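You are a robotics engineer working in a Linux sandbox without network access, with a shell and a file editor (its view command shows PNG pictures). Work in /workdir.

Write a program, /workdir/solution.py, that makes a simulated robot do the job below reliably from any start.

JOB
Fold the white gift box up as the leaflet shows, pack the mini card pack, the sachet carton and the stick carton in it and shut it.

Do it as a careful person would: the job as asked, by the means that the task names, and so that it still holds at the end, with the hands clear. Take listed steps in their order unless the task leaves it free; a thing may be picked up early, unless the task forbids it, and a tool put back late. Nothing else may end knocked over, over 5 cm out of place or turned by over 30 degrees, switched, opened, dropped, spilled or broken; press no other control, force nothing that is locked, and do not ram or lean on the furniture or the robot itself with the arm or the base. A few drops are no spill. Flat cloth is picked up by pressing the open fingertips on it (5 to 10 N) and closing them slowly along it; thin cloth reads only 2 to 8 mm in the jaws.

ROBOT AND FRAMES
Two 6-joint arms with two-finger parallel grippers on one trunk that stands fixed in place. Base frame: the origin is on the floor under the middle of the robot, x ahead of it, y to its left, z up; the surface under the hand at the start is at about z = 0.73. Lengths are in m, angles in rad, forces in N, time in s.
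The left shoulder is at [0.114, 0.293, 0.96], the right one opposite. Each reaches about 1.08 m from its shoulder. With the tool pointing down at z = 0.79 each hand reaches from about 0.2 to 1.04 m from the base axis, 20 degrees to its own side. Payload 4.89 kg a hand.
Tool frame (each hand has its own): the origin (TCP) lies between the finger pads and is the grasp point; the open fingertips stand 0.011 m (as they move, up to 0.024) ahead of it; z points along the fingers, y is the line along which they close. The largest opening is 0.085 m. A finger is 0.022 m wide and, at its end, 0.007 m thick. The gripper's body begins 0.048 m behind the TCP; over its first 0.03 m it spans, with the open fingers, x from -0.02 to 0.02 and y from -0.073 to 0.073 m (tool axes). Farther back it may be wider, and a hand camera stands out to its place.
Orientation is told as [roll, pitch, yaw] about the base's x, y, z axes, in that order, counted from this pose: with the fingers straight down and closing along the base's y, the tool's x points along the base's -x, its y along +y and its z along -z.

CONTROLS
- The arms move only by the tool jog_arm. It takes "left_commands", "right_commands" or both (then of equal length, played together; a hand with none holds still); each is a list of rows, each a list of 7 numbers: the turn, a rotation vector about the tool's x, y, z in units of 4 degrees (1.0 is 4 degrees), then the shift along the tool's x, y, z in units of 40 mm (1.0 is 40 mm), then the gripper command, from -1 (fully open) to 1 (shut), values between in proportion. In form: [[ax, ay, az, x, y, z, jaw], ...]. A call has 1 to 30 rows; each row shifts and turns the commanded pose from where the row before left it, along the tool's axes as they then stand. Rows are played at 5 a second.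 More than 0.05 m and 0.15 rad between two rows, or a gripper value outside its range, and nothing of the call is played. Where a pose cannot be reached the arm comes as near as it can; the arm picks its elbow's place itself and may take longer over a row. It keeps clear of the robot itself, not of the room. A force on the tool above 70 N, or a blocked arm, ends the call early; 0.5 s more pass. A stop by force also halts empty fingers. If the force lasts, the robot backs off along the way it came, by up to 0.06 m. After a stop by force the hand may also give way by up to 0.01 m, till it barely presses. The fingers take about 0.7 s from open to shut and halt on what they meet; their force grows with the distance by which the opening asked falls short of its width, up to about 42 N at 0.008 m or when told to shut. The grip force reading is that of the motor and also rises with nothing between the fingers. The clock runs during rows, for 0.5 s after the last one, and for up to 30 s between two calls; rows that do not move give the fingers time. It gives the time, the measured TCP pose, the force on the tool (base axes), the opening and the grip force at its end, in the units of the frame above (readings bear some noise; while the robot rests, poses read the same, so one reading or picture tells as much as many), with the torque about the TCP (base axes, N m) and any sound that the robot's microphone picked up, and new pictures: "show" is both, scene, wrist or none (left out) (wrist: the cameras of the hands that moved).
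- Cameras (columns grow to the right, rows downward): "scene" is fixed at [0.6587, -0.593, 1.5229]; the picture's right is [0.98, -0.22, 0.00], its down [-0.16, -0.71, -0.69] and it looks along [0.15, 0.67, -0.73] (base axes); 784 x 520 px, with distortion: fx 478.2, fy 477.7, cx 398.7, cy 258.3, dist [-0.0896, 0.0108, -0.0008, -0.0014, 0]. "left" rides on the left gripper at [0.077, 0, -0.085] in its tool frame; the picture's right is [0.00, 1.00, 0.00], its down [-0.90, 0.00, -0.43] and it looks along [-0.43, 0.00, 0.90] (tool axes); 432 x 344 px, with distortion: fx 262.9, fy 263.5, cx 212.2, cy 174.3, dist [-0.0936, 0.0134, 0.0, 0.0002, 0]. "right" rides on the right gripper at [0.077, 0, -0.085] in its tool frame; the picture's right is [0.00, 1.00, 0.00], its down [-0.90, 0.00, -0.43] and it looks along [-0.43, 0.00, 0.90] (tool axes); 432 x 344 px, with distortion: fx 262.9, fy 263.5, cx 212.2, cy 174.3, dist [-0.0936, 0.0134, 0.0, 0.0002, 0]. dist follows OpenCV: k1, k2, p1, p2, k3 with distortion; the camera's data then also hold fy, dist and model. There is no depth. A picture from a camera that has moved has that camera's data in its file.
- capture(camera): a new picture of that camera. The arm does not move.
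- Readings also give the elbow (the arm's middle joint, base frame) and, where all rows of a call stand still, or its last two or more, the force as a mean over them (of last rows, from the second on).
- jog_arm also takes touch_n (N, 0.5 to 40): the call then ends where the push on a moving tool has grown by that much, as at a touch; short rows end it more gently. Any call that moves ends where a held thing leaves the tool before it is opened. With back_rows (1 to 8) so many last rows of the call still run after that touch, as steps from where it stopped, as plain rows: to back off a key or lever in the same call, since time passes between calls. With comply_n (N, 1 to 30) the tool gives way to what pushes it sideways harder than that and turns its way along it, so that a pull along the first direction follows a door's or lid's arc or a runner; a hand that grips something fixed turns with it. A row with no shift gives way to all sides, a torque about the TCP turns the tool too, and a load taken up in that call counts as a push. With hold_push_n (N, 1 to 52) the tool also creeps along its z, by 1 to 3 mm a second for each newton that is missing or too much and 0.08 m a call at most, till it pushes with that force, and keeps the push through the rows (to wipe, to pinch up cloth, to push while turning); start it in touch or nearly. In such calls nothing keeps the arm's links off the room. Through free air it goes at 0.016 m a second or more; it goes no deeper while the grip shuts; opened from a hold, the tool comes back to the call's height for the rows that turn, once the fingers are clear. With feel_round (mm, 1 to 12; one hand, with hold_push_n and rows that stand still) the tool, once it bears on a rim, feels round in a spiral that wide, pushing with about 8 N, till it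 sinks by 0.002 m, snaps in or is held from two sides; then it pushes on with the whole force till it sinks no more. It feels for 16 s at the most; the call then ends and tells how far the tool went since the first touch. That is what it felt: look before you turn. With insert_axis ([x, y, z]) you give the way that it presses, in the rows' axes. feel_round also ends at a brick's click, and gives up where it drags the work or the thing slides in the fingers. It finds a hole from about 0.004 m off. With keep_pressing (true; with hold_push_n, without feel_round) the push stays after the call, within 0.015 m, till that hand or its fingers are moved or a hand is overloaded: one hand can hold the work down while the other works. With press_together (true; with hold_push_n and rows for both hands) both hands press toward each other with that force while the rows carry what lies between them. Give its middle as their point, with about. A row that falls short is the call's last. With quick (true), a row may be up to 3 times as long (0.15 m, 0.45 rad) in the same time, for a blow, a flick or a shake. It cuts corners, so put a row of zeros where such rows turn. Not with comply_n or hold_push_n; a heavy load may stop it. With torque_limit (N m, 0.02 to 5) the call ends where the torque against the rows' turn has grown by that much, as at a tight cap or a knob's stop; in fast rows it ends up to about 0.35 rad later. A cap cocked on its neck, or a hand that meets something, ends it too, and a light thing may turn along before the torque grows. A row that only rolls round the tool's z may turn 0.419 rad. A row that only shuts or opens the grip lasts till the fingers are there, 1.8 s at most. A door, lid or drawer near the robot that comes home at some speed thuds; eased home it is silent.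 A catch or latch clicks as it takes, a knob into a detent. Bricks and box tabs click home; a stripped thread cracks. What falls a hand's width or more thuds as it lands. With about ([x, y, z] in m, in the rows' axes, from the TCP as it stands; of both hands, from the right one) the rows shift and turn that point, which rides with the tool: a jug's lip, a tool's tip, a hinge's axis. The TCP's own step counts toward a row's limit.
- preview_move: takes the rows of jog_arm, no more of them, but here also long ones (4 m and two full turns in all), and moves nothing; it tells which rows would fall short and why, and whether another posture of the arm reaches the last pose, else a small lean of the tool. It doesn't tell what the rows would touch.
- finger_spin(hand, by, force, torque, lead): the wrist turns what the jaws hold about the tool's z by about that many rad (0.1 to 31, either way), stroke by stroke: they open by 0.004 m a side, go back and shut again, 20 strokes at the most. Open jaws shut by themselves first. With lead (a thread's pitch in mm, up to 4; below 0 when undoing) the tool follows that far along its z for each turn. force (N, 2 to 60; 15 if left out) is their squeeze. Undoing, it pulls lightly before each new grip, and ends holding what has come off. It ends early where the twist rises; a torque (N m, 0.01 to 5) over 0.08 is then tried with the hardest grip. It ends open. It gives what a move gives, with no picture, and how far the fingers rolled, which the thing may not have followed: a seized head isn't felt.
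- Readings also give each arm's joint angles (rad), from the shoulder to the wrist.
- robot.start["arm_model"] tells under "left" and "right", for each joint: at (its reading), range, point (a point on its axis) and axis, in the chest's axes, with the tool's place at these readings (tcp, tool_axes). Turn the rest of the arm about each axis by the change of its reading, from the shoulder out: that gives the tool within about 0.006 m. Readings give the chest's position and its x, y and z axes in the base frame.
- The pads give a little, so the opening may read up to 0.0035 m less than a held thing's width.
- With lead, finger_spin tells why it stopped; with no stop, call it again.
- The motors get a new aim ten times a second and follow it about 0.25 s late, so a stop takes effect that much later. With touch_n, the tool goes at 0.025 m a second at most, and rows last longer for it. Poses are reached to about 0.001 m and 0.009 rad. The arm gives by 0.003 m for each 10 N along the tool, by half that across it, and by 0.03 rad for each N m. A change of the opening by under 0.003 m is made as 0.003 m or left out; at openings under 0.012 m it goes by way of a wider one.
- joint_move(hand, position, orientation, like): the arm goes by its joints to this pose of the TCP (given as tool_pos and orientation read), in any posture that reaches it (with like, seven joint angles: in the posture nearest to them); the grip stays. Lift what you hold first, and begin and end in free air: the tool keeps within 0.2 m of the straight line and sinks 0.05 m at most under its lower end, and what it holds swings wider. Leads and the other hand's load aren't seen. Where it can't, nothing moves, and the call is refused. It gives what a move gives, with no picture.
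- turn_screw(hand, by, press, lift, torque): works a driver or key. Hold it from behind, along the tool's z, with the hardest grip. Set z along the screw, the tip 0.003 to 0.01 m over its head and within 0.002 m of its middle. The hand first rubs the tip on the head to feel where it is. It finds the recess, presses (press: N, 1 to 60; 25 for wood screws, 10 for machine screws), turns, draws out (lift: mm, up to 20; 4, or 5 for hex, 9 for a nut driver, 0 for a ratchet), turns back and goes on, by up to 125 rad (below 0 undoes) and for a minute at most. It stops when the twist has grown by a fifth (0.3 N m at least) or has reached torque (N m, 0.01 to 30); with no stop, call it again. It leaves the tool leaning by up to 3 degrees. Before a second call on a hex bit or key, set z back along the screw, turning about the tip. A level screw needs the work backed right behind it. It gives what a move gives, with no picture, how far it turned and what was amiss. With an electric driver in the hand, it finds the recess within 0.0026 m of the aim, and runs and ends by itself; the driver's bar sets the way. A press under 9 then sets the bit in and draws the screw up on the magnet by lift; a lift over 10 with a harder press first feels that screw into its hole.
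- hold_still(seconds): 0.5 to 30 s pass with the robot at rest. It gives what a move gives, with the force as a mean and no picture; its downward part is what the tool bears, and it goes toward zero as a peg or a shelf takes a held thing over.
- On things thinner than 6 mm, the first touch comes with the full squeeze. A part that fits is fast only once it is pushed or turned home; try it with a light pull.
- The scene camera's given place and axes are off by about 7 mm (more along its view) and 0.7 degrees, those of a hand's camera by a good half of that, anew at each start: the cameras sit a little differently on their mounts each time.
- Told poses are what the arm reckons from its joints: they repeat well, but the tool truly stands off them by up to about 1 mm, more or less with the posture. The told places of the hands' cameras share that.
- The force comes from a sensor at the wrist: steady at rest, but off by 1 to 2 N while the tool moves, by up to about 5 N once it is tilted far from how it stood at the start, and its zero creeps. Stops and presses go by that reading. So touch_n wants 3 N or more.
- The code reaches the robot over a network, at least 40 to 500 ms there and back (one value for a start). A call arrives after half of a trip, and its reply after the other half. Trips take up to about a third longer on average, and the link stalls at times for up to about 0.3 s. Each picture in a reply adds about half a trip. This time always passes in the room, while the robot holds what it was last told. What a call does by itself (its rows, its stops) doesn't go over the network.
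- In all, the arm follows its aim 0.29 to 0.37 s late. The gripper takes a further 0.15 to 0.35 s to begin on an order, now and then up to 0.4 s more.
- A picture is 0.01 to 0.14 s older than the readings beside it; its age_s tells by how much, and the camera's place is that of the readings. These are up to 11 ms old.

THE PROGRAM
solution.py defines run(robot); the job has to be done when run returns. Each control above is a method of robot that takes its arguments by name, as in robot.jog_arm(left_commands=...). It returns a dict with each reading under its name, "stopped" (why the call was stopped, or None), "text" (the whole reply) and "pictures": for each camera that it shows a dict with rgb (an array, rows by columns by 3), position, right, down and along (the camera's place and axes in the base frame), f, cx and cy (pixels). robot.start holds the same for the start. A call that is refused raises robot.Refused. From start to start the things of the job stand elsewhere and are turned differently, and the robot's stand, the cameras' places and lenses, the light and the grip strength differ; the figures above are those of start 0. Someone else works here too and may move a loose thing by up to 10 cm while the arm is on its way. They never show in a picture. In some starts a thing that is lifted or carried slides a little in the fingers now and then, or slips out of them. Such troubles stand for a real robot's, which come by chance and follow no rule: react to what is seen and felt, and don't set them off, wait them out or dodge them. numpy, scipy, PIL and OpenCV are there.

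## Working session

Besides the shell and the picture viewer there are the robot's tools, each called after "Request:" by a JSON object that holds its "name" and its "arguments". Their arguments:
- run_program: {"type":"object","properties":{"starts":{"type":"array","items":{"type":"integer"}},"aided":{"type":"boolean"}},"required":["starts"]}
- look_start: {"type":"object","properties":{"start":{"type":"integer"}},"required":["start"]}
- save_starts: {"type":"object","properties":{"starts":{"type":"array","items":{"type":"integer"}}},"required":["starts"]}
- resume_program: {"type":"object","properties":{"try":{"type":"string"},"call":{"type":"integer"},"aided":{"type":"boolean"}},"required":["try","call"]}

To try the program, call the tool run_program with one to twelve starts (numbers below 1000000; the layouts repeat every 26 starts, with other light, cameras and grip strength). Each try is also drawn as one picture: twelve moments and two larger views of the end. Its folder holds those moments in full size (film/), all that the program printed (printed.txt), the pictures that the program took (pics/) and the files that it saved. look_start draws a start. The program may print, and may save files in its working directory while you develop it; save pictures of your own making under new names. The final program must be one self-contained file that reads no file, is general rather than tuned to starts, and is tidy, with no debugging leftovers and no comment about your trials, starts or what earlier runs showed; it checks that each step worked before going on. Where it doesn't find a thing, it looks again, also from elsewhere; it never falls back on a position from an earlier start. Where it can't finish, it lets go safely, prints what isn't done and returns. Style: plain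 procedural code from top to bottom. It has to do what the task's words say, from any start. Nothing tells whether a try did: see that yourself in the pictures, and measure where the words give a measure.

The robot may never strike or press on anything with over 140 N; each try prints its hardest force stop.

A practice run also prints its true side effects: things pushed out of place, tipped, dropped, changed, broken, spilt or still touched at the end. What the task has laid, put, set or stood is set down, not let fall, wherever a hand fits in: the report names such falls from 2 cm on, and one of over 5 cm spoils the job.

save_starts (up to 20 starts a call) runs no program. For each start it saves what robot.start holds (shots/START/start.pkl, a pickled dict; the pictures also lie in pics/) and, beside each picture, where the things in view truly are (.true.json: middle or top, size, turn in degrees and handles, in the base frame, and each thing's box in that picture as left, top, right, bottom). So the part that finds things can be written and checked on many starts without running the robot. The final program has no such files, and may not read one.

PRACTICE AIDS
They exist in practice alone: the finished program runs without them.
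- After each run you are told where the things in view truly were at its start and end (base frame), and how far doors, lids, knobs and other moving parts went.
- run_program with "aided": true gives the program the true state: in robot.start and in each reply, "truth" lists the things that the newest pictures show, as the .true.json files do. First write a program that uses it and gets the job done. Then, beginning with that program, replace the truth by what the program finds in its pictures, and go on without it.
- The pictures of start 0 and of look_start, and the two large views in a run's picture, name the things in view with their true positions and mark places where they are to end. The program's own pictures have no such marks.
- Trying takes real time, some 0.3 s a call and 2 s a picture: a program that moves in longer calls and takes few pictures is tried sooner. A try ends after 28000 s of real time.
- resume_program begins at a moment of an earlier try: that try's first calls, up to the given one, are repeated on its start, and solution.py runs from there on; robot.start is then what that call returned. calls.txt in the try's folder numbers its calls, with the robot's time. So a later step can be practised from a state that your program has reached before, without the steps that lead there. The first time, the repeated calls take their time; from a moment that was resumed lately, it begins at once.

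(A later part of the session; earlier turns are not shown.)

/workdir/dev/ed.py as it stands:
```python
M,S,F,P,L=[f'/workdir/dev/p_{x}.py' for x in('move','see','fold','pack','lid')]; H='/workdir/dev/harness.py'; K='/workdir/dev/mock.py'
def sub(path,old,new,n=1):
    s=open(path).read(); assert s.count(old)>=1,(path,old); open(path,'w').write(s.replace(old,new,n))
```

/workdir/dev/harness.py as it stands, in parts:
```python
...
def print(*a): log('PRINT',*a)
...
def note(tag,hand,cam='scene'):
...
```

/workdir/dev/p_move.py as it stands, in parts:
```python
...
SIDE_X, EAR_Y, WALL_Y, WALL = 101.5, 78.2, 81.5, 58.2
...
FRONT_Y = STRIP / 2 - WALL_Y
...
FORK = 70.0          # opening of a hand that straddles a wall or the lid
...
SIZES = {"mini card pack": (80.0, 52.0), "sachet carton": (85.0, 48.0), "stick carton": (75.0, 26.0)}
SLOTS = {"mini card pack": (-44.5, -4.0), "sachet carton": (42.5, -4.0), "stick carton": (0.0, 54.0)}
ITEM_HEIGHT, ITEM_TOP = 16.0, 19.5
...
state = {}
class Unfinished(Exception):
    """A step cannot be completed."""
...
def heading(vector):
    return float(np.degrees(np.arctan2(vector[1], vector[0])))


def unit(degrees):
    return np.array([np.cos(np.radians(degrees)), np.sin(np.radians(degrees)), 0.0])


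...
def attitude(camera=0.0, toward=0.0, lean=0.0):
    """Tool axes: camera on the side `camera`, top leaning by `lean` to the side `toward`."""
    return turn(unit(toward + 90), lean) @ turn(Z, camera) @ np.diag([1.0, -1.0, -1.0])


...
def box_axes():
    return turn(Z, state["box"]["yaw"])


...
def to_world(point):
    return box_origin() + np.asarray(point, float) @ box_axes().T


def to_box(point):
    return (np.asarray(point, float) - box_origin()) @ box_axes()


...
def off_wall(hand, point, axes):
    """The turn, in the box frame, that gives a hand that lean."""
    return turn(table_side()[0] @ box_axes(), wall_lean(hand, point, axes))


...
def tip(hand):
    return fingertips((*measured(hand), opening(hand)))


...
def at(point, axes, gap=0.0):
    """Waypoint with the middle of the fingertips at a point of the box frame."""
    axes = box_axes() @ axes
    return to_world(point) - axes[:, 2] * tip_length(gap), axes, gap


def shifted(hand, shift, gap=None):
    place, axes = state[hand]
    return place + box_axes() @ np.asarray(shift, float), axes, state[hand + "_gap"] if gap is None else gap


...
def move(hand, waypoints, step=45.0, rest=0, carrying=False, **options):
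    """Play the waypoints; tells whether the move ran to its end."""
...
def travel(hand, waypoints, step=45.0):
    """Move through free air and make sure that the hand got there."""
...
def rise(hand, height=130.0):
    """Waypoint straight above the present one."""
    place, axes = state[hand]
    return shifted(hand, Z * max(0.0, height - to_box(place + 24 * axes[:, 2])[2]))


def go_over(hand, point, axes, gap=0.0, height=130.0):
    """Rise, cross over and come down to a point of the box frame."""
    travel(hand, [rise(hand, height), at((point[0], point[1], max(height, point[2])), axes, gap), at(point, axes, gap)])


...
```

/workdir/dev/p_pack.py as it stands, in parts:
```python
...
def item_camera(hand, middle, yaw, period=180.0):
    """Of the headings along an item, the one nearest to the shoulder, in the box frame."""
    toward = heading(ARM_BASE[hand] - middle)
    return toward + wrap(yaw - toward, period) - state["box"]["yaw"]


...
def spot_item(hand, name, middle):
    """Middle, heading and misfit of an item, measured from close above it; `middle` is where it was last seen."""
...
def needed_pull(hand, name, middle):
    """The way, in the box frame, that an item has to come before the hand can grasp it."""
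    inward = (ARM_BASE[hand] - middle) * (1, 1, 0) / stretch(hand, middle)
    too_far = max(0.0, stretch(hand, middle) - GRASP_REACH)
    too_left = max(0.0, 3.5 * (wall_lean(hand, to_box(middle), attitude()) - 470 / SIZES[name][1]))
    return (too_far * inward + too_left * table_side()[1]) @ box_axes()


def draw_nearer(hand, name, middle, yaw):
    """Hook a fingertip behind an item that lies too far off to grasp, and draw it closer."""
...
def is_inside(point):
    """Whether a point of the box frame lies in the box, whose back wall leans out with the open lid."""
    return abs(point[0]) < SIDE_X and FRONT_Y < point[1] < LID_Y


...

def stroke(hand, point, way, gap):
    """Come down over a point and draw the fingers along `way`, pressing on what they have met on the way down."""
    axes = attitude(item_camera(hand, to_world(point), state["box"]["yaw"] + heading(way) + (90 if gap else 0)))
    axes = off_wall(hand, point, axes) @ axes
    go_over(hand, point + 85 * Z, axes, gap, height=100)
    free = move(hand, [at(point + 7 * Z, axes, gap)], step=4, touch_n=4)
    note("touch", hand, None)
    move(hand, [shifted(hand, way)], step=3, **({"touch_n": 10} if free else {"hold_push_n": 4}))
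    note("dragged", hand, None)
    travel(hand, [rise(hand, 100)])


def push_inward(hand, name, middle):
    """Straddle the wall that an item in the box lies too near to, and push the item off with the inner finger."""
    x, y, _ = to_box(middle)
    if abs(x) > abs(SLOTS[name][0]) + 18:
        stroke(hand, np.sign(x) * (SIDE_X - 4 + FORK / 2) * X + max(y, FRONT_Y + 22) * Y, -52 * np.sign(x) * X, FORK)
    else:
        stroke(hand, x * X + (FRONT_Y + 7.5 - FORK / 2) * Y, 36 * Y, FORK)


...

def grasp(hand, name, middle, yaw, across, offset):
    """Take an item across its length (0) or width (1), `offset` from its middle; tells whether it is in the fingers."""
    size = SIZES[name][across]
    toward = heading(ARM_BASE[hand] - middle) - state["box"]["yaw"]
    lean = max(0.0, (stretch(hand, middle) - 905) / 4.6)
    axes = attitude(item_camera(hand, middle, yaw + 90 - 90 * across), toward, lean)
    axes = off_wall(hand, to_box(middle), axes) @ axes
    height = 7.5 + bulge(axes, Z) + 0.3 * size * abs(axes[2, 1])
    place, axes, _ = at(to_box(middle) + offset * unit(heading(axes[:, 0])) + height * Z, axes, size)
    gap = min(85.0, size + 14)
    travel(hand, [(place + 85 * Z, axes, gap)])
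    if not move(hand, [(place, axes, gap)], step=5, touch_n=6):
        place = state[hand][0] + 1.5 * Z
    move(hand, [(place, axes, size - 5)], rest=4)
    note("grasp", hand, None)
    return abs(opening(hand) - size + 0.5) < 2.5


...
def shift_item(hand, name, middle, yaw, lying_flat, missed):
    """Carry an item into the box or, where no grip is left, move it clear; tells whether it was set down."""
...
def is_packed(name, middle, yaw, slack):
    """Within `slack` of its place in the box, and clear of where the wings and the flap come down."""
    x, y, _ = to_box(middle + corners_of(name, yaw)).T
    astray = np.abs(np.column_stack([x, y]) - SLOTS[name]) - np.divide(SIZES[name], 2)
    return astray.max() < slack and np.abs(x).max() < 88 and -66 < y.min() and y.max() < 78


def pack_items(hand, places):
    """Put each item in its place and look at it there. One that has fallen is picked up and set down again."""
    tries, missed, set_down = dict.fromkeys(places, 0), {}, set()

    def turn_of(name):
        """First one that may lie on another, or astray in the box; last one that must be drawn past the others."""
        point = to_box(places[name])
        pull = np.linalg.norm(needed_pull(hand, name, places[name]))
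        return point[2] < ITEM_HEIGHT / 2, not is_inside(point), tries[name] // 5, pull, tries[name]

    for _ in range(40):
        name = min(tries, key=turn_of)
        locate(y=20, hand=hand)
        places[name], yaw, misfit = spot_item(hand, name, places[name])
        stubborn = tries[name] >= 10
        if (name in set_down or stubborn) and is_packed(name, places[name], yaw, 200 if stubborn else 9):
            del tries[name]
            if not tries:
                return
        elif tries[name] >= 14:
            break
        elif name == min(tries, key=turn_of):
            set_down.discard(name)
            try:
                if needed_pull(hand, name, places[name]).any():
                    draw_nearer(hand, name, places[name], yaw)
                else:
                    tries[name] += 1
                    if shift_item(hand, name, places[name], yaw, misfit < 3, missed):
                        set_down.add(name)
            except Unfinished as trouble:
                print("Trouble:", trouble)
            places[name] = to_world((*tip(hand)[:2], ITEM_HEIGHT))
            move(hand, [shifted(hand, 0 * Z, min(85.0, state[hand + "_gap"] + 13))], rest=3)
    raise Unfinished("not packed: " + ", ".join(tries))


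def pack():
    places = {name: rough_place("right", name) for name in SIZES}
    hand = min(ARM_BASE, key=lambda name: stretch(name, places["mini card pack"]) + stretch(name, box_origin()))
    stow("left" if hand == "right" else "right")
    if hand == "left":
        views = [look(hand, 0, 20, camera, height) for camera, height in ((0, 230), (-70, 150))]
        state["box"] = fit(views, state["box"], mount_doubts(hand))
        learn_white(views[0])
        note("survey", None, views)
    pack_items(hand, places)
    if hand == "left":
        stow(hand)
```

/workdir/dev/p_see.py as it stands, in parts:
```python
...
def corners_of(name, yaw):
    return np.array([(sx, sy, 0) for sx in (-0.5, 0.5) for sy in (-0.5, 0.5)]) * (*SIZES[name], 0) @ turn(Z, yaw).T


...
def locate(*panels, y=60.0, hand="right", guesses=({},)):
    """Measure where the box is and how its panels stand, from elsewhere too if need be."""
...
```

```bash
cd /workdir && dev/dl 103;  dev/dt 70 56 "dict(mini=[-88],sach=[-82],stic=[-78])"
```

```text
#### 103
== droppack t599 11:30:11 cpu0
 item6 mini r [ -23. -312.] r0.5 err [-0.1  1.9] -1 z742
grasp r t620 [ -23. -313.    9.] F [-0. -0.  3.] w52.2 
DROP mini card pack -85 mini [-39. -27.  11.] y-0 | sach [ -17. -232.   12.] y-6 | stic [ -30. -377.   12.] y-4 t624
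 item9 mini r [-37. -29.] r0.7 err [-0.   1.3] 1 z741
touch r t642 [ -37. -105.    8.] F [0. 0. 1.] w70.3 
dragged r t645 [-38. -70.   7.] F [ 1. -1. -0.] w69.9 
 item12 mini r [-37.   4.] r0.7 err [-0.4  2. ] -1 z741
grasp r t667 [-37.   4.   8.] F [1. 0. 0.] w52.2 
DROP mini card pack -75 mini [-40. -73.  11.] y-0 | sach [ -17. -232.   12.] y-6 | stic [ -30. -378.   12.] y-4 t669
 item17 mini r [-37. -45.] r0.8 err [-0.8  1.4] 1 z741
touch r t698 [ -37. -106.   18.] F [-1.  0.  0.] w69.9 
dragged r t701 [-37. -70.  12.] F [ 1. -1.  1.] w72.9 
 item20 mini r [-38. -46.] r0.7 err [-0.1  1.8] 1 z741
touch r t720 [ -38. -106.   18.] F [1. 1. 0.] w70.3 
dragged r t723 [-37. -70.  13.] F [ 0. -1.  2.] w72.9 
 item23 mini r [-38. -46.] r0.7 err [-0.4  2.2] 1 z741
touch r t743 [ -38. -106.   18.] F [0. 2. 1.] w70.3 
dragged r t746 [-38. -69.  12.] F [ 1. -0.  2.] w72.9 
 item26 mini r [-38. -46.] r0.7 err [-0.8  1. ] 1 z741
touch r t766 [ -38. -106.   18.] F [-0. -0.  1.] w70.3 
dragged r t769 [-38. -70.  13.] F [-0. -2.  2.] w72.5 
 item29 mini r [-38. -46.] r0.7 err [0.2 1.3] 0 z741
touch r t788 [ -38. -106.   19.] F [-0. -0.  2.] w70.3 
dragged r t791 [-37. -70.  13.] F [ 1. -2.  2.] w72.5 
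 item32 mini r [-38. -46.] r0.6 err [-0.2  1.9] -1 z741
touch r t811 [ -38. -105.   18.] F [-1.  1.  1.] w70.3 
dragged r t814 [-37. -70.  13.] F [ 0. -1.  2.] w72.9 
 item35 mini r [-38. -46.] r0.6 err [-0.4  1.7] -1 z741
touch r t833 [ -38. -106.   18.] F [-1. -0.  1.] w70.3 
dragged r t836 [-38. -70.  13.] F [ 0. -2.  1.] w72.5 
 item38 mini r [-38. -46.] r0.6 err [-0.3  1.3] -1 z741
touch r t856 [ -38. -105.   18.] F [ 0. -1.  2.] w70.3 
dragged r t859 [-38. -68.  13.] F [ 1. -2.  2.] w72.5 
 item41 mini r [-38. -46.] r0.6 err [-0.5  2.1] -1 z741
touch r t878 [ -38. -106.   18.] F [-0. -1.  1.] w69.9 
dragged r t881 [-38. -70.  13.] F [-0. -2.  1.] w72.5 
 item44 mini r [-38. -45.] r0.6 err [-0.2  1.1] -1 z741
touch r t901 [ -38. -106.   18.] F [0. 0. 1.] w69.9 
dragged r t904 [-38. -70.  12.] F [ 0. -1.  1.] w72.9 
 item47 mini r [-37. -45.] r0.6 err [-0.4  1.6] -0 z741
touch r t923 [ -38. -106.   18.] F [ 0. -0.  0.] w69.9 
dragged r t926 [-38. -70.  13.] F [-0. -1.  1.] w72.9 
 item50 mini r [-37. -45.] r0.6 err [-0.6  1.5] -1 z741
END mini [-39. -45.  11.] y-1 | sach [  -9. -227.   12.] y-5 | stic [ -19. -373.   12.] y-3
FAIL Unfinished('not packed: mini card pack, sachet carton, stick carton') ['droppack:1640', 'pack:1340', 'pack_items:1328']
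left [578.5   7.8 206.2] F [0.7 0.  0.6] q [ 39. -13.   0. 129. 116.  90. -20.]
right [-38.5 -45.   98.6] F [0. 0. 0.] q [ -3.  34.   0.  92. 126.  90. -12.]
time: 937.4
wt:89 iw:90 fw:90 fs:89 fbe:89 ns:89 nbe:92 bw:21 l:-1 nw:95
resume 070_start56 ['195', '589.2', 's', 'hold_still']
```

```bash
cd /workdir && cat > /tmp/e.py <<'EOF'
exec(open('dev/ed.py').read())
s=open(P).read()
a=s.index('def stroke'); b=s.index('def grasp(')
s=s[:a]+'''def stroke(hand, point, camera, gap, *shifts):
    """Come down over a point and draw the fingers on through the shifts, pressing on what they have met."""
    axes = attitude(item_camera(hand, to_world(point), state["box"]["yaw"] + camera))
    axes = off_wall(hand, point, axes) @ axes
    go_over(hand, point + 85 * Z, axes, gap, height=100)
    free = move(hand, [at(point + 7 * Z, axes, gap)], step=4, touch_n=4)
    note("touch", hand, None)
    move(hand, [shifted(hand, shift) for shift in shifts], step=3, **({"touch_n": 10} if free else {"hold_push_n": 4}))
    note("dragged", hand, None)
    travel(hand, [rise(hand, 100)])


def push_inward(hand, name, middle, yaw):
    """Straddle a wall with the open fingers, and with the inner one push an item away from it.

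    An item that leaves no gap at the front wall is pushed by its end, on a slant.
    """
    x, y, _ = to_box(middle)
    inward, astray = -np.sign(x) * X, abs(x) - abs(SLOTS[name][0])
    over_side = -(SIDE_X - 4 + 85 / 2) * inward
    to_end = (SIDE_X - 11 - abs(x) - np.max(corners_of(name, yaw) @ box_axes() @ X)) * inward
    if y - SIZES[name][1] / 2 < FRONT_Y + 13:
        stroke(hand, over_side + (FRONT_Y + 19) * Y, 90, 85, to_end, to_end + 24 * inward + 13 * Y)
    elif astray > 18:
        stroke(hand, over_side + y * Y, 90, 85, to_end + astray * inward)
    else:
        stroke(hand, x * X + (FRONT_Y + 7.5 - FORK / 2) * Y, 0, FORK, 36 * Y)


def drag_aside(hand, middle, yaw):
    """Draw an item away from the walls under the fingertips; one that stands on its edge tips over."""
    point, across = to_box(middle) * (1, 1, 0), unit(yaw - state["box"]["yaw"] + 90)
    inside = is_inside(point)
    if abs(point[0]) < SIDE_X:
        point[1] = max(point[1], FRONT_Y + 22) if inside else min(point[1], FRONT_Y - 22)
    stroke(hand, point, heading(across), 0.0, np.copysign(45, across @ (-point if inside else point)) * across)


'''+s[b:]
open(P,'w').write(s)
sub(P,'push_inward(hand, name, middle)\n','push_inward(hand, name, middle, yaw)\n')
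sub(P,'''            del tries[name]
''','''            if tries.pop(name) > 2:
                tries.update(dict.fromkeys(sorted(set_down - {name}), 0))
''')
sub(P,'''    """Put each item in its place and look at it there. One that has fallen is picked up and set down again."""''','''    """Put each item in its place and look at it there. One that has fallen is picked up and set down again.

    An item that took several tries may have shifted the others, so these are looked at once more.
    """''')
EOF
python /tmp/e.py; dev/dt 70 55 "dict(mini=[-85,-75],sach=[-95,-60],stic=[-30])"
```

```text
resume 070_start55 ['193', '598.6', 's', 'hold_still']
```

Request:
{"name": "resume_program", "arguments": {"try": "070_start55", "call": 193, "aided": true}}

```text
start 55: the program ran to its end; ended at 1379 s after 398 calls; force stops 0; side effects: mini card pack was let fall 4 cm into its place; picture: runs/104_start55/film.png
truly, at the start (base frame, m): white gift box middle [0.695, -0.421, 0.731], turned 134.0 degrees; mini card pack middle [0.89, -0.117, 0.742], turned 130.0 degrees; white gift box inside top [0.694, -0.422, 0.733], turned 134.0 degrees; sachet carton middle [0.829, -0.168, 0.742], turned 129.0 degrees; stick carton middle [0.941, -0.074, 0.742], turned 131.0 degrees; white gift box lid middle [0.538, -0.57, 0.731], turned to 0.0 degrees (shut 90.0, open 0.0); white gift box right lid wing middle [0.453, -0.486, 0.731], turned to 0.0 degrees (shut 90.0, open 0.0); white gift box back wall middle [0.615, -0.497, 0.731], turned to -0.0 degrees (shut 90.0, open 0.0); white gift box right back ear middle [0.527, -0.4, 0.731], turned to 0.0 degrees (shut 90.0, open 0.0); white gift box lid flap middle [0.465, -0.639, 0.731], turned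 to 0.0 degrees (shut 90.0, open 0.0); white gift box left lid wing middle [0.618, -0.659, 0.731], turned to 0.0 degrees (shut 90.0, open 0.0); white gift box right side middle [0.605, -0.326, 0.731], turned to 0.0 degrees (shut 90.0, open 0.0); white gift box left back ear middle [0.707, -0.59, 0.731], turned to 0.0 degrees (shut 90.0, open 0.0); white gift box left side middle [0.785, -0.515, 0.731], turned to 0.0 degrees (shut 90.0, open 0.0); white gift box right front ear middle [0.683, -0.252, 0.731], turned to -0.0 degrees (shut 90.0, open 0.0); white gift box front wall middle [0.775, -0.344, 0.731], turned to -0.0 degrees (shut 90.0, open 0.0)
truly, at the end (base frame, m): white gift box middle [0.615, -0.296, 0.731], turned 147.0 degrees; sachet carton middle [0.582, -0.268, 0.749], turned 147.0 degrees; white gift box lid middle [0.611, -0.303, 0.794], turned to 88.9 degrees (shut 90.0, open 0.0); white gift box wall top middle [0.658, -0.231, 0.79], turned to 88.8 degrees (shut 90.0, open 0.0); white gift box left lid wing middle [0.693, -0.351, 0.772], turned to 94.6 degrees (shut 90.0, open 0.0); white gift box lid flap middle [0.653, -0.238, 0.774], turned to 90.3 degrees (shut 90.0, open 0.0); white gift box left side middle [0.7, -0.352, 0.761], turned to 89.8 degrees (shut 90.0, open 0.0); white gift box back wall middle [0.57, -0.366, 0.761], turned to 87.6 degrees (shut 90.0, open 0.0); white gift box inner wall middle [0.656, -0.234, 0.761], turned to 90.5 degrees (shut 90.0, open 0.0); white gift box front wall middle [0.659, -0.228, 0.761], turned to 89.5 degrees (shut 90.0, open 0.0); white gift box right lid wing middle [0.534, -0.247, 0.772], turned to 94.7 degrees (shut 90.0, open 0.0); white gift box right back ear middle [0.511, -0.323,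 0.761], turned to 89.4 degrees (shut 90.0, open 0.0); white gift box right side middle [0.529, -0.241, 0.761], turned to 89.2 degrees (shut 90.0, open 0.0); gift tray middle [0.881, -0.124, 0.736], turned 130.0 degrees; box leaflet middle [0.912, -0.635, 0.863], turned -143.0 degrees
truly, parts that move: white gift box lid turns from 90 (shut) to 0 (open) degrees: 0 at the start, -1.5 to 88.9 on the way, 88.9 at the end; white gift box right lid wing turns from 90 (shut) to 0 (open) degrees: 0 at the start, 0 to 95 on the way, 94.7 at the end; white gift box back wall turns from 90 (shut) to 0 (open) degrees: -0 at the start, -0 to 90.4 on the way, 87.6 at the end; white gift box right back ear turns from 90 (shut) to 0 (open) degrees: 0 at the start, 0 to 92.3 on the way, 89.4 at the end; white gift box lid flap turns from 90 (shut) to 0 (open) degrees: 0 at the start, 0 to 115.9 on the way, 90.3 at the end; white gift box left lid wing turns from 90 (shut) to 0 (open) degrees: 0 at the start, 0 to 94.8 on the way, 94.6 at the end; white gift box right side turns from 90 (shut) to 0 (open) degrees: 0 at the start, 0 to 89.4 on the way, 89.2 at the end; white gift box left back ear turns from 90 (shut) to 0 (open) degrees: 0 at the start, 0 to 90.1 on the way, 89.5 at the end
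```

```bash
cd /workdir && dev/dl 104;  dev/dt 70 56 "dict(mini=[-88],sach=[-82],stic=[-78])"
```

```text
#### 104
== droppack t599 11:34:12 cpu0
 item6 mini r [ -23. -312.] r0.5 err [0.  1.9] -0 z742
grasp r t620 [ -23. -312.    9.] F [ 0. -0.  0.] w52.2 
DROP mini card pack -85 mini [-42. -54.  29.] y-2 | sach [ -17. -232.   12.] y-6 | stic [ -30. -377.   12.] y-4 t624
 item15 mini r [-46. -66.] r5.9 err [11.6  5.1] 2 z759
touch r t655 [-38. -57.  54.] F [-0.  0.  1.] w0.0 
dragged r t659 [-38. -12.  46.] F [-1.  0.  1.] w0.0 
 item18 mini r [-38. -20.] r0.7 err [-0.3  1.6] -1 z741
touch r t680 [ -38. -105.    8.] F [1. 0. 0.] w70.3 
dragged r t684 [-38. -70.  -0.] F [ 1. -2.  4.] w72.5 
 item21 mini r [-38.  -3.] r0.9 err [-1.1  1.4] 1 z741
grasp r t705 [-38.  -3.   9.] F [-0.  0.  2.] w52.5 
DROP mini card pack -75 mini [-41. -71.  11.] y4 | sach [ -15. -236.   12.] y-6 | stic [ -26. -382.   12.] y-4 t707
 item26 mini r [-40. -44.] r0.6 err [-0.2  2. ] -0 z741
touch r t735 [-140.  -59.   11.] F [ 0.  1. -0.] w85.1 
dragged r t739 [-108.  -47.   -0.] F [-4. -1.  5.] w85.8 
 item29 mini r [-21. -42.] r0.5 err [-0.1  1.7] -1 z741
touch r t761 [-140.  -59.   11.] F [ 1.  0. -0.] w85.1 
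dragged r t766 [-88. -47.  -0.] F [-2. -3.  5.] w85.8 
 item32 mini r [-10. -41.] r0.5 err [-0.5  2. ] -0 z741
touch r t788 [-140.  -59.   10.] F [0. 0. 1.] w85.1 
dragged r t794 [-77. -46.  -0.] F [-3. -2.  4.] w85.8 
 item35 mini r [ -3. -41.] r0.6 err [-0.2  1.3] -1 z741
touch r t815 [-140.  -59.   11.] F [-0.  0. -0.] w85.1 
dragged r t821 [-71. -47.   1.] F [-3. -2.  4.] w86.6 
 item38 mini r [  4. -40.] r0.7 err [-0.2  1.9] -0 z741
touch r t843 [139. -59.   8.] F [-0. -1.  0.] w85.1 
dragged r t849 [ 71. -46.   7.] F [ 0. -0. -1.] w85.1 
 item41 mini r [-24. -35.] r0.7 err [-0.2  1.3] -1 z741
touch r t870 [ -24. -105.   13.] F [ 1. -0.  1.] w70.3 
dragged r t873 [-24. -70.   9.] F [-1. -2.  3.] w72.9 
 item47 sach r [-118. -243.] r0.4 err [-0.6  1.3] -0 z742
grasp r t902 [-118. -243.    8.] F [ 0.  0. -0.] w47.7 
DROP sachet carton -95  t906
 item50 sach r [ -33. -134.] r0.8
touch r t924 [ -34. -134.   15.] F [ 1. -1.  1.] w0.0 
dragged r t928 [ -31. -179.   15.] F [1. 3. 4.] w0.0 
 item53 sach r [ -31. -177.] r0.8 err [-2.2  0.7] -2 z738
grasp r t950 [ -31. -177.    8.] F [0. 1. 3.] w48.1 
DROP sachet carton -60 mini [-24. -30.  11.] y-0 | sach [ 34. -50.  38.] y4 | stic [-165. -383.   12.] y-17 t953
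 item62 sach r [ 29. -57.] r3.3 err [7.9 4. ] 6 z768
touch r t986 [140. -59.   8.] F [ 1. -0.  3.] w85.1 
dragged r t990 [104. -46.   7.] F [ 1. -1. -0.] w84.7 
 item66 sach r [  3. -41.] r0.6 err [-0.6  1.9] -1 z757
touch r t1012 [   2. -106.   28.] F [-0. -0.  2.] w69.9 
dragged r t1015 [  2. -70.  26.] F [-0. -2.  4.] w72.5 
 item71 sach r [  3. -12.] r0.6 err [-1.   0.3] -0 z757
grasp r t1041 [  4. -13.  24.] F [-1.  1.  1.] w47.7 
set r t1049 [42. -5. 17.] F [-2.  1.  1.] w47.7 
 item79 stic r [-145. -340.] r0.4 err [-0.3  1.5] -0 z742
grasp r t1097 [-145. -340.    8.] F [-0. -0. -1.] w25.5 
DROP stick carton -30 mini [-28. -29.  11.] y1 | sach [41. -5. 20.] y-0 | stic [-27.  -2.  37.] y-2 t1102
 item82 stic r [-30. -11.] r2.5 err [7.6 6.2] -4 z767
grasp r t1120 [-30. -11.  43.] F [ 1. -0.  1.] w20.7 
PRINT Trouble: the stick carton is not in the fingers
 item85 stic r [-30.  -7.] r1.3 err [6.7 6.5] -15 z763
grasp r t1138 [-30.  -7.  31.] F [-0.  2.  2.] w21.5 
PRINT Trouble: the stick carton is not in the fingers
 item88 stic r [-36.  -8.] r0.9 err [2.8 3. ] -4 z754
grasp r t1157 [-15. -18.  18.] F [2. 2. 3.] w20.7 
PRINT Trouble: the stick carton is not in the fingers
 item91 stic r [-36.  -2.] r2.0 err [2.5 2.4] 3 z746
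grasp r t1177 [-57.   4.  19.] F [-2. -1.  2.] w20.7 
PRINT Trouble: the stick carton is not in the fingers
 item94 stic r [-36.  -3.] r2.0 err [2.7 1.8] 3 z746
touch r t1194 [-36.  -3.  28.] F [-2.  1. -1.] w0.0 
dragged r t1197 [-27.  41.  29.] F [-1. -0. -1.] w0.0 
 item97 stic r [-28.  29.] r0.4 err [-0.6  1.5] -0 z741
grasp r t1219 [-28.  28.   7.] F [ 0. -0.  1.] w25.5 
set r t1226 [ 0. 54.  7.] F [-0. -1.  1.] w25.5 
 item103 sach r [ 49. -14.] r1.1 err [1.6 1.2] 0 z741
touch r t1252 [  48. -105.    8.] F [1. 1. 2.] w70.7 
dragged r t1256 [ 49. -70.   7.] F [ 1. -0. -1.] w70.3 
 item106 sach r [52.  1.] r1.6 err [-0.3  1.9] 0 z741
grasp r t1276 [52.  1.  7.] F [ 1. -0.  1.] w47.7 
set r t1284 [43. -4. 15.] F [ 0. -0.  0.] w47.7 
 item109 sach r [39. -9.] r1.7 err [4.6 1.3] 2 z749
END mini [-37. -41.  11.] y-4 | sach [42. -5. 19.] y-0 | stic [-1. 54. 11.] y-0
== shut_box t1296 11:40:29 cpu13
 item sach r none 113
DONE t1379 11:41:28
resume 070_start56 ['195', '589.2', 's', 'hold_still']
```

```bash
cd /workdir && cat > /tmp/e.py <<'EOF'
exec(open('dev/ed.py').read())
sub(P,'''    free = move(hand, [at(point + 7 * Z, axes, gap)], step=4, touch_n=4)
    note("touch", hand, None)
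    move(hand, [shifted(hand, shift) for shift in shifts], step=3, **({"touch_n": 10} if free else {"hold_push_n": 4}))
''','''    move(hand, [at(point + 7 * Z, axes, gap)], step=4, touch_n=4)
    note("touch", hand, None)
    manner = {"hold_push_n": 4} if tip(hand)[2] > ITEM_HEIGHT - 2 else {"touch_n": 10}
    move(hand, [shifted(hand, shift) for shift in shifts], step=3, **manner)
''')
sub(P,'to_end + 24 * inward + 13 * Y','to_end + 28 * inward + 16 * Y')
s=open(P).read()
a=s.index('def pack_items'); b=s.index('def pack():')
s=s[:a]+'''def pack_items(hand, places):
    """Put each item in its place and look at it there. One that has fallen is picked up and set down again.

    Handling an item inside the box may shift those that are packed already, so these get another look at the end.
    """
    todo, again, set_down = list(places), [], set()
    tries, missed = dict.fromkeys(places, 0), {}

    def turn_of(name):
        """First one that may lie on another, or astray in the box; last one that must be drawn past the others."""
        point = to_box(places[name])
        pull = np.linalg.norm(needed_pull(hand, name, places[name]))
        return point[2] < ITEM_HEIGHT / 2, not is_inside(point), tries[name] // 5, pull, tries[name]

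    for _ in range(45):
        name = min(todo, key=turn_of)
        locate(y=20, hand=hand)
        places[name], yaw, misfit = spot_item(hand, name, places[name])
        stubborn = tries[name] >= 10
        if (name in set_down or stubborn) and is_packed(name, places[name], yaw, 200 if stubborn else 9):
            todo.remove(name)
            if not todo:
                todo, again = again, []
            if not todo:
                return
        elif tries[name] >= 16:
            break
        elif name == min(todo, key=turn_of):
            set_down.discard(name)
            if is_inside(to_box(places[name])):
                again = [other for other in places if other not in todo]
            try:
                if needed_pull(hand, name, places[name]).any():
                    draw_nearer(hand, name, places[name], yaw)
                else:
                    tries[name] += 1
                    if shift_item(hand, name, places[name], yaw, misfit < 3, missed):
                        set_down.add(name)
            except Unfinished as trouble:
                print("Trouble:", trouble)
            places[name] = to_world((*tip(hand)[:2], ITEM_HEIGHT))
            move(hand, [shifted(hand, 0 * Z, min(85.0, state[hand + "_gap"] + 13))], rest=3)
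    raise Unfinished("not packed: " + ", ".join(todo))


'''+s[b:]
open(P,'w').write(s)
EOF
python /tmp/e.py; dev/dt 70 55 "dict(mini=[-85,-75],sach=[-80],stic=[-30])"
```

```text
resume 070_start55 ['193', '598.6', 's', 'hold_still']
```

Request:
{"name": "resume_program", "arguments": {"try": "070_start55", "call": 193, "aided": true}}

```text
start 55: the program ran to its end; ended at 1174 s after 292 calls; force stops 0; side effects: mini card pack was let fall 4 cm into its place; picture: runs/105_start55/film.png
truly, at the start (base frame, m): white gift box middle [0.695, -0.421, 0.731], turned 134.0 degrees; mini card pack middle [0.89, -0.117, 0.742], turned 130.0 degrees; white gift box inside top [0.694, -0.422, 0.733], turned 134.0 degrees; sachet carton middle [0.829, -0.168, 0.742], turned 129.0 degrees; stick carton middle [0.941, -0.074, 0.742], turned 131.0 degrees; white gift box lid middle [0.538, -0.57, 0.731], turned to 0.0 degrees (shut 90.0, open 0.0); white gift box right lid wing middle [0.453, -0.486, 0.731], turned to 0.0 degrees (shut 90.0, open 0.0); white gift box back wall middle [0.615, -0.497, 0.731], turned to -0.0 degrees (shut 90.0, open 0.0); white gift box right back ear middle [0.527, -0.4, 0.731], turned to 0.0 degrees (shut 90.0, open 0.0); white gift box lid flap middle [0.465, -0.639, 0.731], turned to 0.0 degrees (shut 90.0, open 0.0); white gift box left lid wing middle [0.618, -0.659, 0.731], turned to 0.0 degrees (shut 90.0, open 0.0); white gift box right side middle [0.605, -0.326, 0.731], turned to 0.0 degrees (shut 90.0, open 0.0); white gift box left back ear middle [0.707, -0.59, 0.731], turned to 0.0 degrees (shut 90.0, open 0.0); white gift box left side middle [0.785, -0.515, 0.731], turned to 0.0 degrees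 (shut 90.0, open 0.0); white gift box right front ear middle [0.683, -0.252, 0.731], turned to -0.0 degrees (shut 90.0, open 0.0); white gift box front wall middle [0.775, -0.344, 0.731], turned to -0.0 degrees (shut 90.0, open 0.0)
truly, at the end (base frame, m): white gift box middle [0.685, -0.29, 0.731], turned 137.0 degrees; sachet carton middle [0.66, -0.259, 0.741], turned 138.0 degrees; white gift box lid middle [0.68, -0.295, 0.789], turned to 92.3 degrees (shut 90.0, open 0.0); white gift box wall top middle [0.738, -0.233, 0.79], turned to 88.9 degrees (shut 90.0, open 0.0); white gift box left lid wing middle [0.752, -0.358, 0.767], turned to 94.7 degrees (shut 90.0, open 0.0); white gift box left side middle [0.759, -0.359, 0.761], turned to 89.5 degrees (shut 90.0, open 0.0); white gift box lid flap middle [0.733, -0.239, 0.764], turned to 87.5 degrees (shut 90.0, open 0.0); white gift box inner wall middle [0.736, -0.235, 0.761], turned to 90.4 degrees (shut 90.0, open 0.0); white gift box back wall middle [0.629, -0.351, 0.761], turned to 87.9 degrees (shut 90.0, open 0.0); white gift box front wall middle [0.741, -0.23, 0.761], turned to 89.5 degrees (shut 90.0, open 0.0); white gift box right lid wing middle [0.613, -0.228, 0.767], turned to 94.8 degrees (shut 90.0, open 0.0); white gift box right back ear middle [0.579, -0.298, 0.761], turned to 90.4 degrees (shut 90.0, open 0.0); white gift box right side middle [0.611, -0.221, 0.761], turned to 89.6 degrees (shut 90.0, open 0.0); gift tray middle [0.881, -0.125, 0.736], turned 130.0 degrees; box leaflet middle [0.912, -0.635, 0.863], turned -143.0 degrees
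truly, parts that move: white gift box lid turns from 90 (shut) to 0 (open) degrees: 0 at the start, -1.2 to 92.6 on the way, 92.3 at the end; white gift box right lid wing turns from 90 (shut) to 0 (open) degrees: 0 at the start, 0 to 95 on the way, 94.8 at the end; white gift box back wall turns from 90 (shut) to 0 (open) degrees: -0 at the start, -0 to 90.4 on the way, 87.9 at the end; white gift box right back ear turns from 90 (shut) to 0 (open) degrees: 0 at the start, 0 to 92.3 on the way, 90.4 at the end; white gift box lid flap turns from 90 (shut) to 0 (open) degrees: 0 at the start, 0 to 111.5 on the way, 87.5 at the end; white gift box left lid wing turns from 90 (shut) to 0 (open) degrees: 0 at the start, 0 to 94.8 on the way, 94.7 at the end; white gift box right side turns from 90 (shut) to 0 (open) degrees: 0 at the start, 0 to 89.6 on the way, 89.6 at the end; white gift box left back ear turns from 90 (shut) to 0 (open) degrees: 0 at the start, 0 to 90.1 on the way, 89.5 at the end
```

```bash
cd /workdir && dev/dl 105;  dev/dt 70 56 "dict(mini=[-88],sach=[-82],stic=[-78])"
```

```text
#### 105
== droppack t599 11:42:40 cpu1
 item6 mini r [ -24. -312.] r0.4 err [0.1 1.7] -0 z742
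grasp r t621 [ -24. -312.    9.] F [-1. -1. -0.] w52.2 
DROP mini card pack -85 mini [-39. -54.  29.] y-3 | sach [ -17. -232.   12.] y-6 | stic [ -30. -377.   12.] y-4 t625
 item15 mini r [-43. -67.] r5.7 err [12.1  5.6] 3 z759
touch r t656 [-35. -57.  54.] F [ 0. -0. -0.] w0.0 
dragged r t660 [-35. -12.  47.] F [ 1.  0. -1.] w0.0 
 item18 mini r [-35. -20.] r0.7 err [-0.8  1.1] -0 z741
touch r t681 [ -35. -106.    9.] F [-0.  0.  1.] w70.3 
dragged r t684 [-34. -70.  10.] F [ 0. -1. -1.] w70.3 
 item21 mini r [-36.   3.] r0.8 err [-0.5  1.5] 0 z741
grasp r t706 [-36.   3.   8.] F [ 0. -1.  1.] w52.2 
DROP mini card pack -75 mini [-38. -75.  11.] y1 | sach [ -16. -232.   12.] y-6 | stic [ -29. -378.   12.] y-4 t708
 item25 mini r [-37. -41.] r0.7 err [-0.3  1.4] 1 z741
touch r t726 [-140.  -59.   60.] F [-0.  1. -0.] w85.1 
dragged r t730 [-99. -43.  35.] F [-1. -0.  0.] w85.1 
 item28 mini r [-36. -46.] r0.6 err [0.  1.8] -0 z741
touch r t751 [-140.  -59.   10.] F [ 2. -1.  1.] w85.1 
dragged r t755 [-97. -44.  10.] F [-0. -0.  1.] w85.1 
 item31 mini r [ -2. -41.] r0.6 err [-0.3  2. ] -0 z741
touch r t776 [-139.  -59.   10.] F [-0.  0.  0.] w85.1 
dragged r t782 [-63. -44.  10.] F [-2. -0.  1.] w85.1 
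 item34 mini r [ 31. -36.] r0.7 err [-0.7  1.8] 0 z741
touch r t804 [  31. -106.   12.] F [-1. -1.  0.] w69.9 
dragged r t807 [ 31. -70.  13.] F [-0. -1.  0.] w69.9 
 item37 mini r [32. -3.] r0.8 err [-0.8  1.5] 0 z741
grasp r t828 [33. -3.  7.] F [-0.  1.  1.] w52.2 
set r t836 [-44.  -4.   7.] F [0. 2. 4.] w52.2 
 item43 sach r [ -25. -201.] r0.4 err [-0.5  1.4] -0 z742
grasp r t864 [ -24. -201.    8.] F [-0.  0.  1.] w47.7 
DROP sachet carton -80 mini [-46.  -4.  11.] y1 | sach [ 21. -25.  21.] y15 | stic [ -45. -345.   12.] y-6 t867
 item46 sach r [ 18. -31.] r2.0 err [6.4 1.7] 4 z751
touch r t886 [  18. -106.    8.] F [-0.  1. -0.] w70.3 
dragged r t889 [ 18. -70.   9.] F [ 1.  0. -1.] w70.3 
 item49 sach r [25. -2.] r1.8 err [6.2 1.5] 5 z750
grasp r t910 [25. -2.  9.] F [ 0. -1.  2.] w48.5 
set r t917 [42. -4.  7.] F [-1. -1.  3.] w48.5 
 item52 sach r [47. -5.] r1.1 err [0.4 1.5] -1 z741
grasp r t936 [47. -6.  8.] F [-0.  1.  1.] w47.7 
set r t943 [42. -5.  8.] F [0. 1. 5.] w47.7 
 item60 stic r [ -39. -301.] r0.3 err [0.  1.1] -1 z742
grasp r t991 [ -39. -301.    7.] F [-1.  0. -1.] w25.5 
DROP stick carton -30 mini [-46.  -4.  11.] y0 | sach [42. -5. 11.] y0 | stic [-7. -5. 27.] y-7 t995
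 item63 stic r [-10. -12.] r1.9 err [6.6 3.2] -1 z757
grasp r t1014 [-10. -12.  34.] F [-0.  0.  3.] w19.6 
PRINT Trouble: the stick carton is not in the fingers
 item66 stic r [-11. -14.] r1.9 err [6.9 3.4] -1 z757
grasp r t1032 [-11. -15.  34.] F [-0.  2.  4.] w21.1 
PRINT Trouble: the stick carton is not in the fingers
 item69 stic r [-10. -15.] r2.0 err [7.1 3.4] -1 z757
grasp r t1050 [-10. -16.  18.] F [1. 1. 6.] w74.4 
set r t1057 [-0. 55.  5.] F [1. 0. 0.] w74.0 
 item78 mini r [-42.  -6.] r0.7 err [-0.6  1.7] 0 z741
END mini [-44.  -5.  11.] y1 | sach [39. -5. 11.] y1 | stic [-1. 63. 11.] y-0
== shut_box t1088 11:47:30 cpu10
 item stic r none 83
DONE t1174 11:48:35
resume 070_start56 ['195', '589.2', 's', 'hold_still']
```

```bash
cd /workdir && sed -i 's/over_side = -(SIDE_X - 4 + 85 \/ 2) \* inward/over_side = -(SIDE_X - 5 + 85 \/ 2) * inward/; s/to_end = (SIDE_X - 11 - /to_end = (SIDE_X - 12 - /' dev/p_pack.py && dev/dt 70 56 "dict(mini=[-88],sach=[-82],stic=[-78])"
```

```text
resume 070_start56 ['195', '589.2', 's', 'hold_still']
```

Request:
{"name": "resume_program", "arguments": {"try": "070_start56", "call": 195, "aided": true}}

```text
start 56: the program ran to its end; ended at 1462 s after 486 calls; force stops 0; side effects: none; picture: runs/106_start56/film.png
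truly, at the start (base frame, m): white gift box middle [0.686, -0.357, 0.731], turned 148.0 degrees; mini card pack middle [0.95, -0.117, 0.742], turned -86.0 degrees; white gift box inside top [0.685, -0.358, 0.733], turned 148.0 degrees; sachet carton middle [1.03, -0.112, 0.742], turned -87.0 degrees; stick carton middle [0.883, -0.121, 0.742], turned -85.0 degrees; white gift box right lid wing middle [0.468, -0.481, 0.731], turned to 0.0 degrees (shut 90.0, open 0.0); white gift box right back ear middle [0.518, -0.38, 0.731], turned to 0.0 degrees (shut 90.0, open 0.0); white gift box lid middle [0.572, -0.541, 0.731], turned to 0.0 degrees (shut 90.0, open 0.0); white gift box back wall middle [0.627, -0.451, 0.731], turned to -0.0 degrees (shut 90.0, open 0.0); white gift box lid flap middle [0.519, -0.627, 0.731], turned to 0.0 degrees (shut 90.0, open 0.0); white gift box right side middle [0.574, -0.288, 0.731], turned to 0.0 degrees (shut 90.0, open 0.0); white gift box left lid wing middle [0.672, -0.607, 0.731], turned to 0.0 degrees (shut 90.0, open 0.0); white gift box right front ear middle [0.631, -0.197, 0.731], turned to -0.0 degrees (shut 90.0, open 0.0); white gift box left back ear middle [0.74, -0.517, 0.731], turned to 0.0 degrees (shut 90.0, open 0.0)
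truly, at the end (base frame, m): white gift box middle [0.667, -0.306, 0.731], turned 135.0 degrees; mini card pack middle [0.703, -0.334, 0.741], turned 136.0 degrees; sachet carton middle [0.641, -0.274, 0.741], turned 135.0 degrees; white gift box lid middle [0.662, -0.311, 0.788], turned to 93.1 degrees (shut 90.0, open 0.0); white gift box wall top middle [0.722, -0.25, 0.79], turned to 89.4 degrees (shut 90.0, open 0.0); white gift box left lid wing middle [0.731, -0.376, 0.766], turned to 95.3 degrees (shut 90.0, open 0.0); white gift box left side middle [0.739, -0.378, 0.761], turned to 89.6 degrees (shut 90.0, open 0.0); white gift box lid flap middle [0.717, -0.256, 0.762], turned to 86.8 degrees (shut 90.0, open 0.0); white gift box left front ear middle [0.773, -0.302, 0.761], turned to 89.6 degrees (shut 90.0, open 0.0); white gift box inner wall middle [0.72, -0.253, 0.761], turned to 89.9 degrees (shut 90.0, open 0.0); white gift box back wall middle [0.608, -0.364, 0.761], turned to 87.9 degrees (shut 90.0, open 0.0); white gift box front wall middle [0.725, -0.248, 0.761], turned to 89.5 degrees (shut 90.0, open 0.0); white gift box right lid wing middle [0.597, -0.241, 0.766], turned to 95.4 degrees (shut 90.0, open 0.0); white gift box right front ear middle [0.672, -0.2, 0.76], turned to 89.6 degrees (shut 90.0, open 0.0); white gift box right side middle [0.596, -0.234, 0.761], turned to 91.2 degrees (shut 90.0, open 0.0); gift tray middle [0.962, -0.116, 0.736], turned -86.0 degrees
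truly, parts that move: white gift box right lid wing turns from 90 (shut) to 0 (open) degrees: 0 at the start, 0 to 161.9 on the way, 95.4 at the end; white gift box right back ear turns from 90 (shut) to 0 (open) degrees: 0 at the start, -41.5 to 158 on the way, 90.5 at the end; white gift box lid turns from 90 (shut) to 0 (open) degrees: 0 at the start, -1 to 93.1 on the way, 93.1 at the end; white gift box back wall turns from 90 (shut) to 0 (open) degrees: -0 at the start, -0.3 to 90.4 on the way, 87.9 at the end; white gift box lid flap turns from 90 (shut) to 0 (open) degrees: 0 at the start, 0 to 134.5 on the way, 86.8 at the end; white gift box right side turns from 90 (shut) to 0 (open) degrees: 0 at the start, 0 to 150.3 on the way, 91.2 at the end; white gift box left lid wing turns from 90 (shut) to 0 (open) degrees: 0 at the start, 0 to 162 on the way, 95.3 at the end; white gift box right front ear turns from 90 (shut) to 0 (open) degrees: -0 at the start, -41.5 to 152.2 on the way, 89.6 at the end
```

```bash
cd /workdir && dev/dl 106;  dev/dt 69 63 "dict(mini=[-92],sach=[-90],stic=[-88])"
```

```text
#### 106
== droppack t589 11:57:33 cpu1
 item6 stic r [ -21. -305.] r0.5 err [1.1 1.7] 0 z742
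grasp r t611 [ -21. -305.    8.] F [-0.  1. -0.] w26.0 
DROP stick carton -78 mini [ -66. -352.   12.] y-41 | sach [-120. -412.   12.] y-42 | stic [-29. -16.  11.] y-39 t616
 item9 stic r [-28. -18.] r0.4 err [0.4 1.4] 0 z741
grasp r t637 [-29. -18.   8.] F [ 1.  1. -0.] w25.7 
set r t647 [-1. 54.  8.] F [1. 1. 0.] w25.7 
 item17 mini r [ -39. -324.] r0.4 err [1.2 2. ] -0 z742
grasp r t697 [ -38. -324.    7.] F [ 0. -0. -0.] w52.1 
DROP mini card pack -88 mini [-58. -46.  29.] y-1 | sach [-120. -412.   12.] y-42 | stic [ 3. 54. 11.] y-0 t702
 item26 mini r [-63. -59.] r5.8 err [14.   5.1] 1 z759
touch r t731 [-57. -56.  55.] F [0. 0. 1.] w0.0 
dragged r t735 [-57. -11.  51.] F [1. 0. 1.] w0.0 
 item29 mini r [-56. -13.] r0.7 err [1.  1.2] 1 z741
touch r t755 [ -56. -105.   10.] F [0. 1. 1.] w70.4 
dragged r t758 [-56. -69.  10.] F [ 0. -1.  0.] w70.4 
 item32 mini r [-56.   3.] r0.9 err [0.9 1.5] 1 z741
grasp r t779 [-57.   2.   9.] F [-0. -0. -0.] w52.1 
set r t785 [-45.  -5.   9.] F [-1.  0.  0.] w52.1 
 item40 sach r [ -34. -325.] r0.5 err [0.9 1.9] 0 z742
grasp r t838 [ -34. -326.    7.] F [0. 1. 1.] w47.7 
DROP sachet carton -82 mini [-45.  -4.  11.] y-0 | sach [ -0. -37.  23.] y13 | stic [ 3. 55. 11.] y-0 t843
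 item48 sach r [ -5. -39.] r2.4 err [ 5.2 -2. ] -2 z753
touch r t871 [  -5. -105.   12.] F [-1.  0.  0.] w70.1 
dragged r t874 [ -6. -69.  12.] F [ 0. -1.  1.] w69.8 
 item57 sach r [ -3. -27.] r5.2 err [11.8  4.3] 4 z757
touch r t906 [  4. -29.  51.] F [0. 0. 1.] w0.0 
dragged r t909 [-8. 15. 52.] F [ 1. -1. -1.] w0.0 
 item66 sach r [-8. -9.] r6.1 err [ 9.  -0.6] 3 z758
grasp r t945 [-11.  -6.  19.] F [-2.  1.  4.] w44.0 
PRINT Trouble: the sachet carton is not in the fingers
 item75 sach r [-7. -8.] r5.7 err [ 7.3 -1.4] 2 z757
grasp r t978 [-10.  -6.  19.] F [-1.  1.  3.] w44.0 
PRINT Trouble: the sachet carton is not in the fingers
 item84 sach r [-7. -7.] r5.5 err [ 6.  -0.9] 3 z757
grasp r t1010 [13. -4.  6.] F [ 0.  1. -0.] w43.1 
PRINT Trouble: the sachet carton is not in the fingers
 item93 sach r [-5. -9.] r3.8 err [4.8 0.1] -0 z755
grasp r t1043 [-29. -11.  19.] F [-0.  1.  6.] w44.0 
PRINT Trouble: the sachet carton is not in the fingers
 item102 sach r [ -3. -13.] r3.4 err [ 4.9 -0.1] -1 z755
touch r t1074 [ -5. -11.  36.] F [ 1. -0.  3.] w0.0 
dragged r t1077 [-14.  33.  35.] F [ 1. -1.  2.] w0.0 
 item107 sach r [-3. 15.] r2.3 err [6.2 3.1] 8 z754
grasp r t1104 [-4. 14. 20.] F [-1.  2.  5.] w49.3 
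set r t1111 [42. -4.  7.] F [-0. -0.  2.] w47.7 
 item110 sach r [51. -1.] r1.7 err [0.7 2.1] -1 z741
grasp r t1131 [52. -1.  7.] F [0. 1. 1.] w47.7 
set r t1138 [43. -5.  7.] F [-0.  1.  1.] w47.7 
 item116 stic r [ 4. 67.] r0.5 err [0.2 1.2] 0 z741
grasp r t1165 [ 4. 67.  8.] F [0. 0. 0.] w25.7 
set r t1172 [-0. 54. 23.] F [ 0. -0. -0.] w25.7 
 item119 stic r [-4. 67.] r1.7 err [4.  2.1] 1 z746
grasp r t1190 [-3. 67.  8.] F [ 0. -0.  0.] w21.1 
PRINT Trouble: the stick carton is not in the fingers
 item125 mini r [-49.  11.] r0.8 err [0.4 1.6] -1 z741
grasp r t1217 [-50.  11.   7.] F [-0.  0.  0.] w52.1 
set r t1224 [-45.  -4.   7.] F [-0. -0.  0.] w52.1 
 item131 stic r [-4. 65.] r1.8 err [3.9 2.2] 1 z746
grasp r t1251 [-4. 65.  7.] F [ 0. -0.  0.] w21.1 
PRINT Trouble: the stick carton is not in the fingers
 item134 stic r [-4. 63.] r1.7 err [3.5 2.3] 2 z746
grasp r t1268 [-5. 63. 41.] F [ 1.  0. -0.] w70.4 
PRINT Trouble: the stick carton is not in the fingers
 item137 stic r [-3. 63.] r1.7 err [3.8 2.8] 2 z746
grasp r t1289 [18. 67.  7.] F [ 1. -0.  0.] w20.5 
PRINT Trouble: the stick carton is not in the fingers
 item140 stic r [-4. 60.] r1.7 err [4.4 2.4] 2 z746
grasp r t1307 [-25.  57.   8.] F [-0. -0.  0.] w21.1 
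PRINT Trouble: the stick carton is not in the fingers
 item143 stic r [-3. 59.] r1.7 err [3.9 2. ] 2 z746
touch r t1324 [-3. 58. 29.] F [ 1. -0.  1.] w0.0 
dragged r t1328 [ 7. 15. 24.] F [ 0. -0. -0.] w0.0 
 item146 stic r [ 4. 39.] r0.6 err [0.2 2.2] -1 z741
grasp r t1350 [ 3. 39. 19.] F [1. 1. 2.] w20.8 
PRINT Trouble: the stick carton is not in the fingers
 item155 sach r [41. -4.] r0.9 err [0.6 1. ] 0 z741
END mini [-46.  -3.  11.] y1 | sach [41. -3. 11.] y-0 | stic [ 3. 41. 11.] y7
== shut_box t1379 12:05:40 cpu15
 item sach r none 159
DONE t1462 12:06:42
resume 069_start63 ['201', '626.5', 's', 'hold_still']
```

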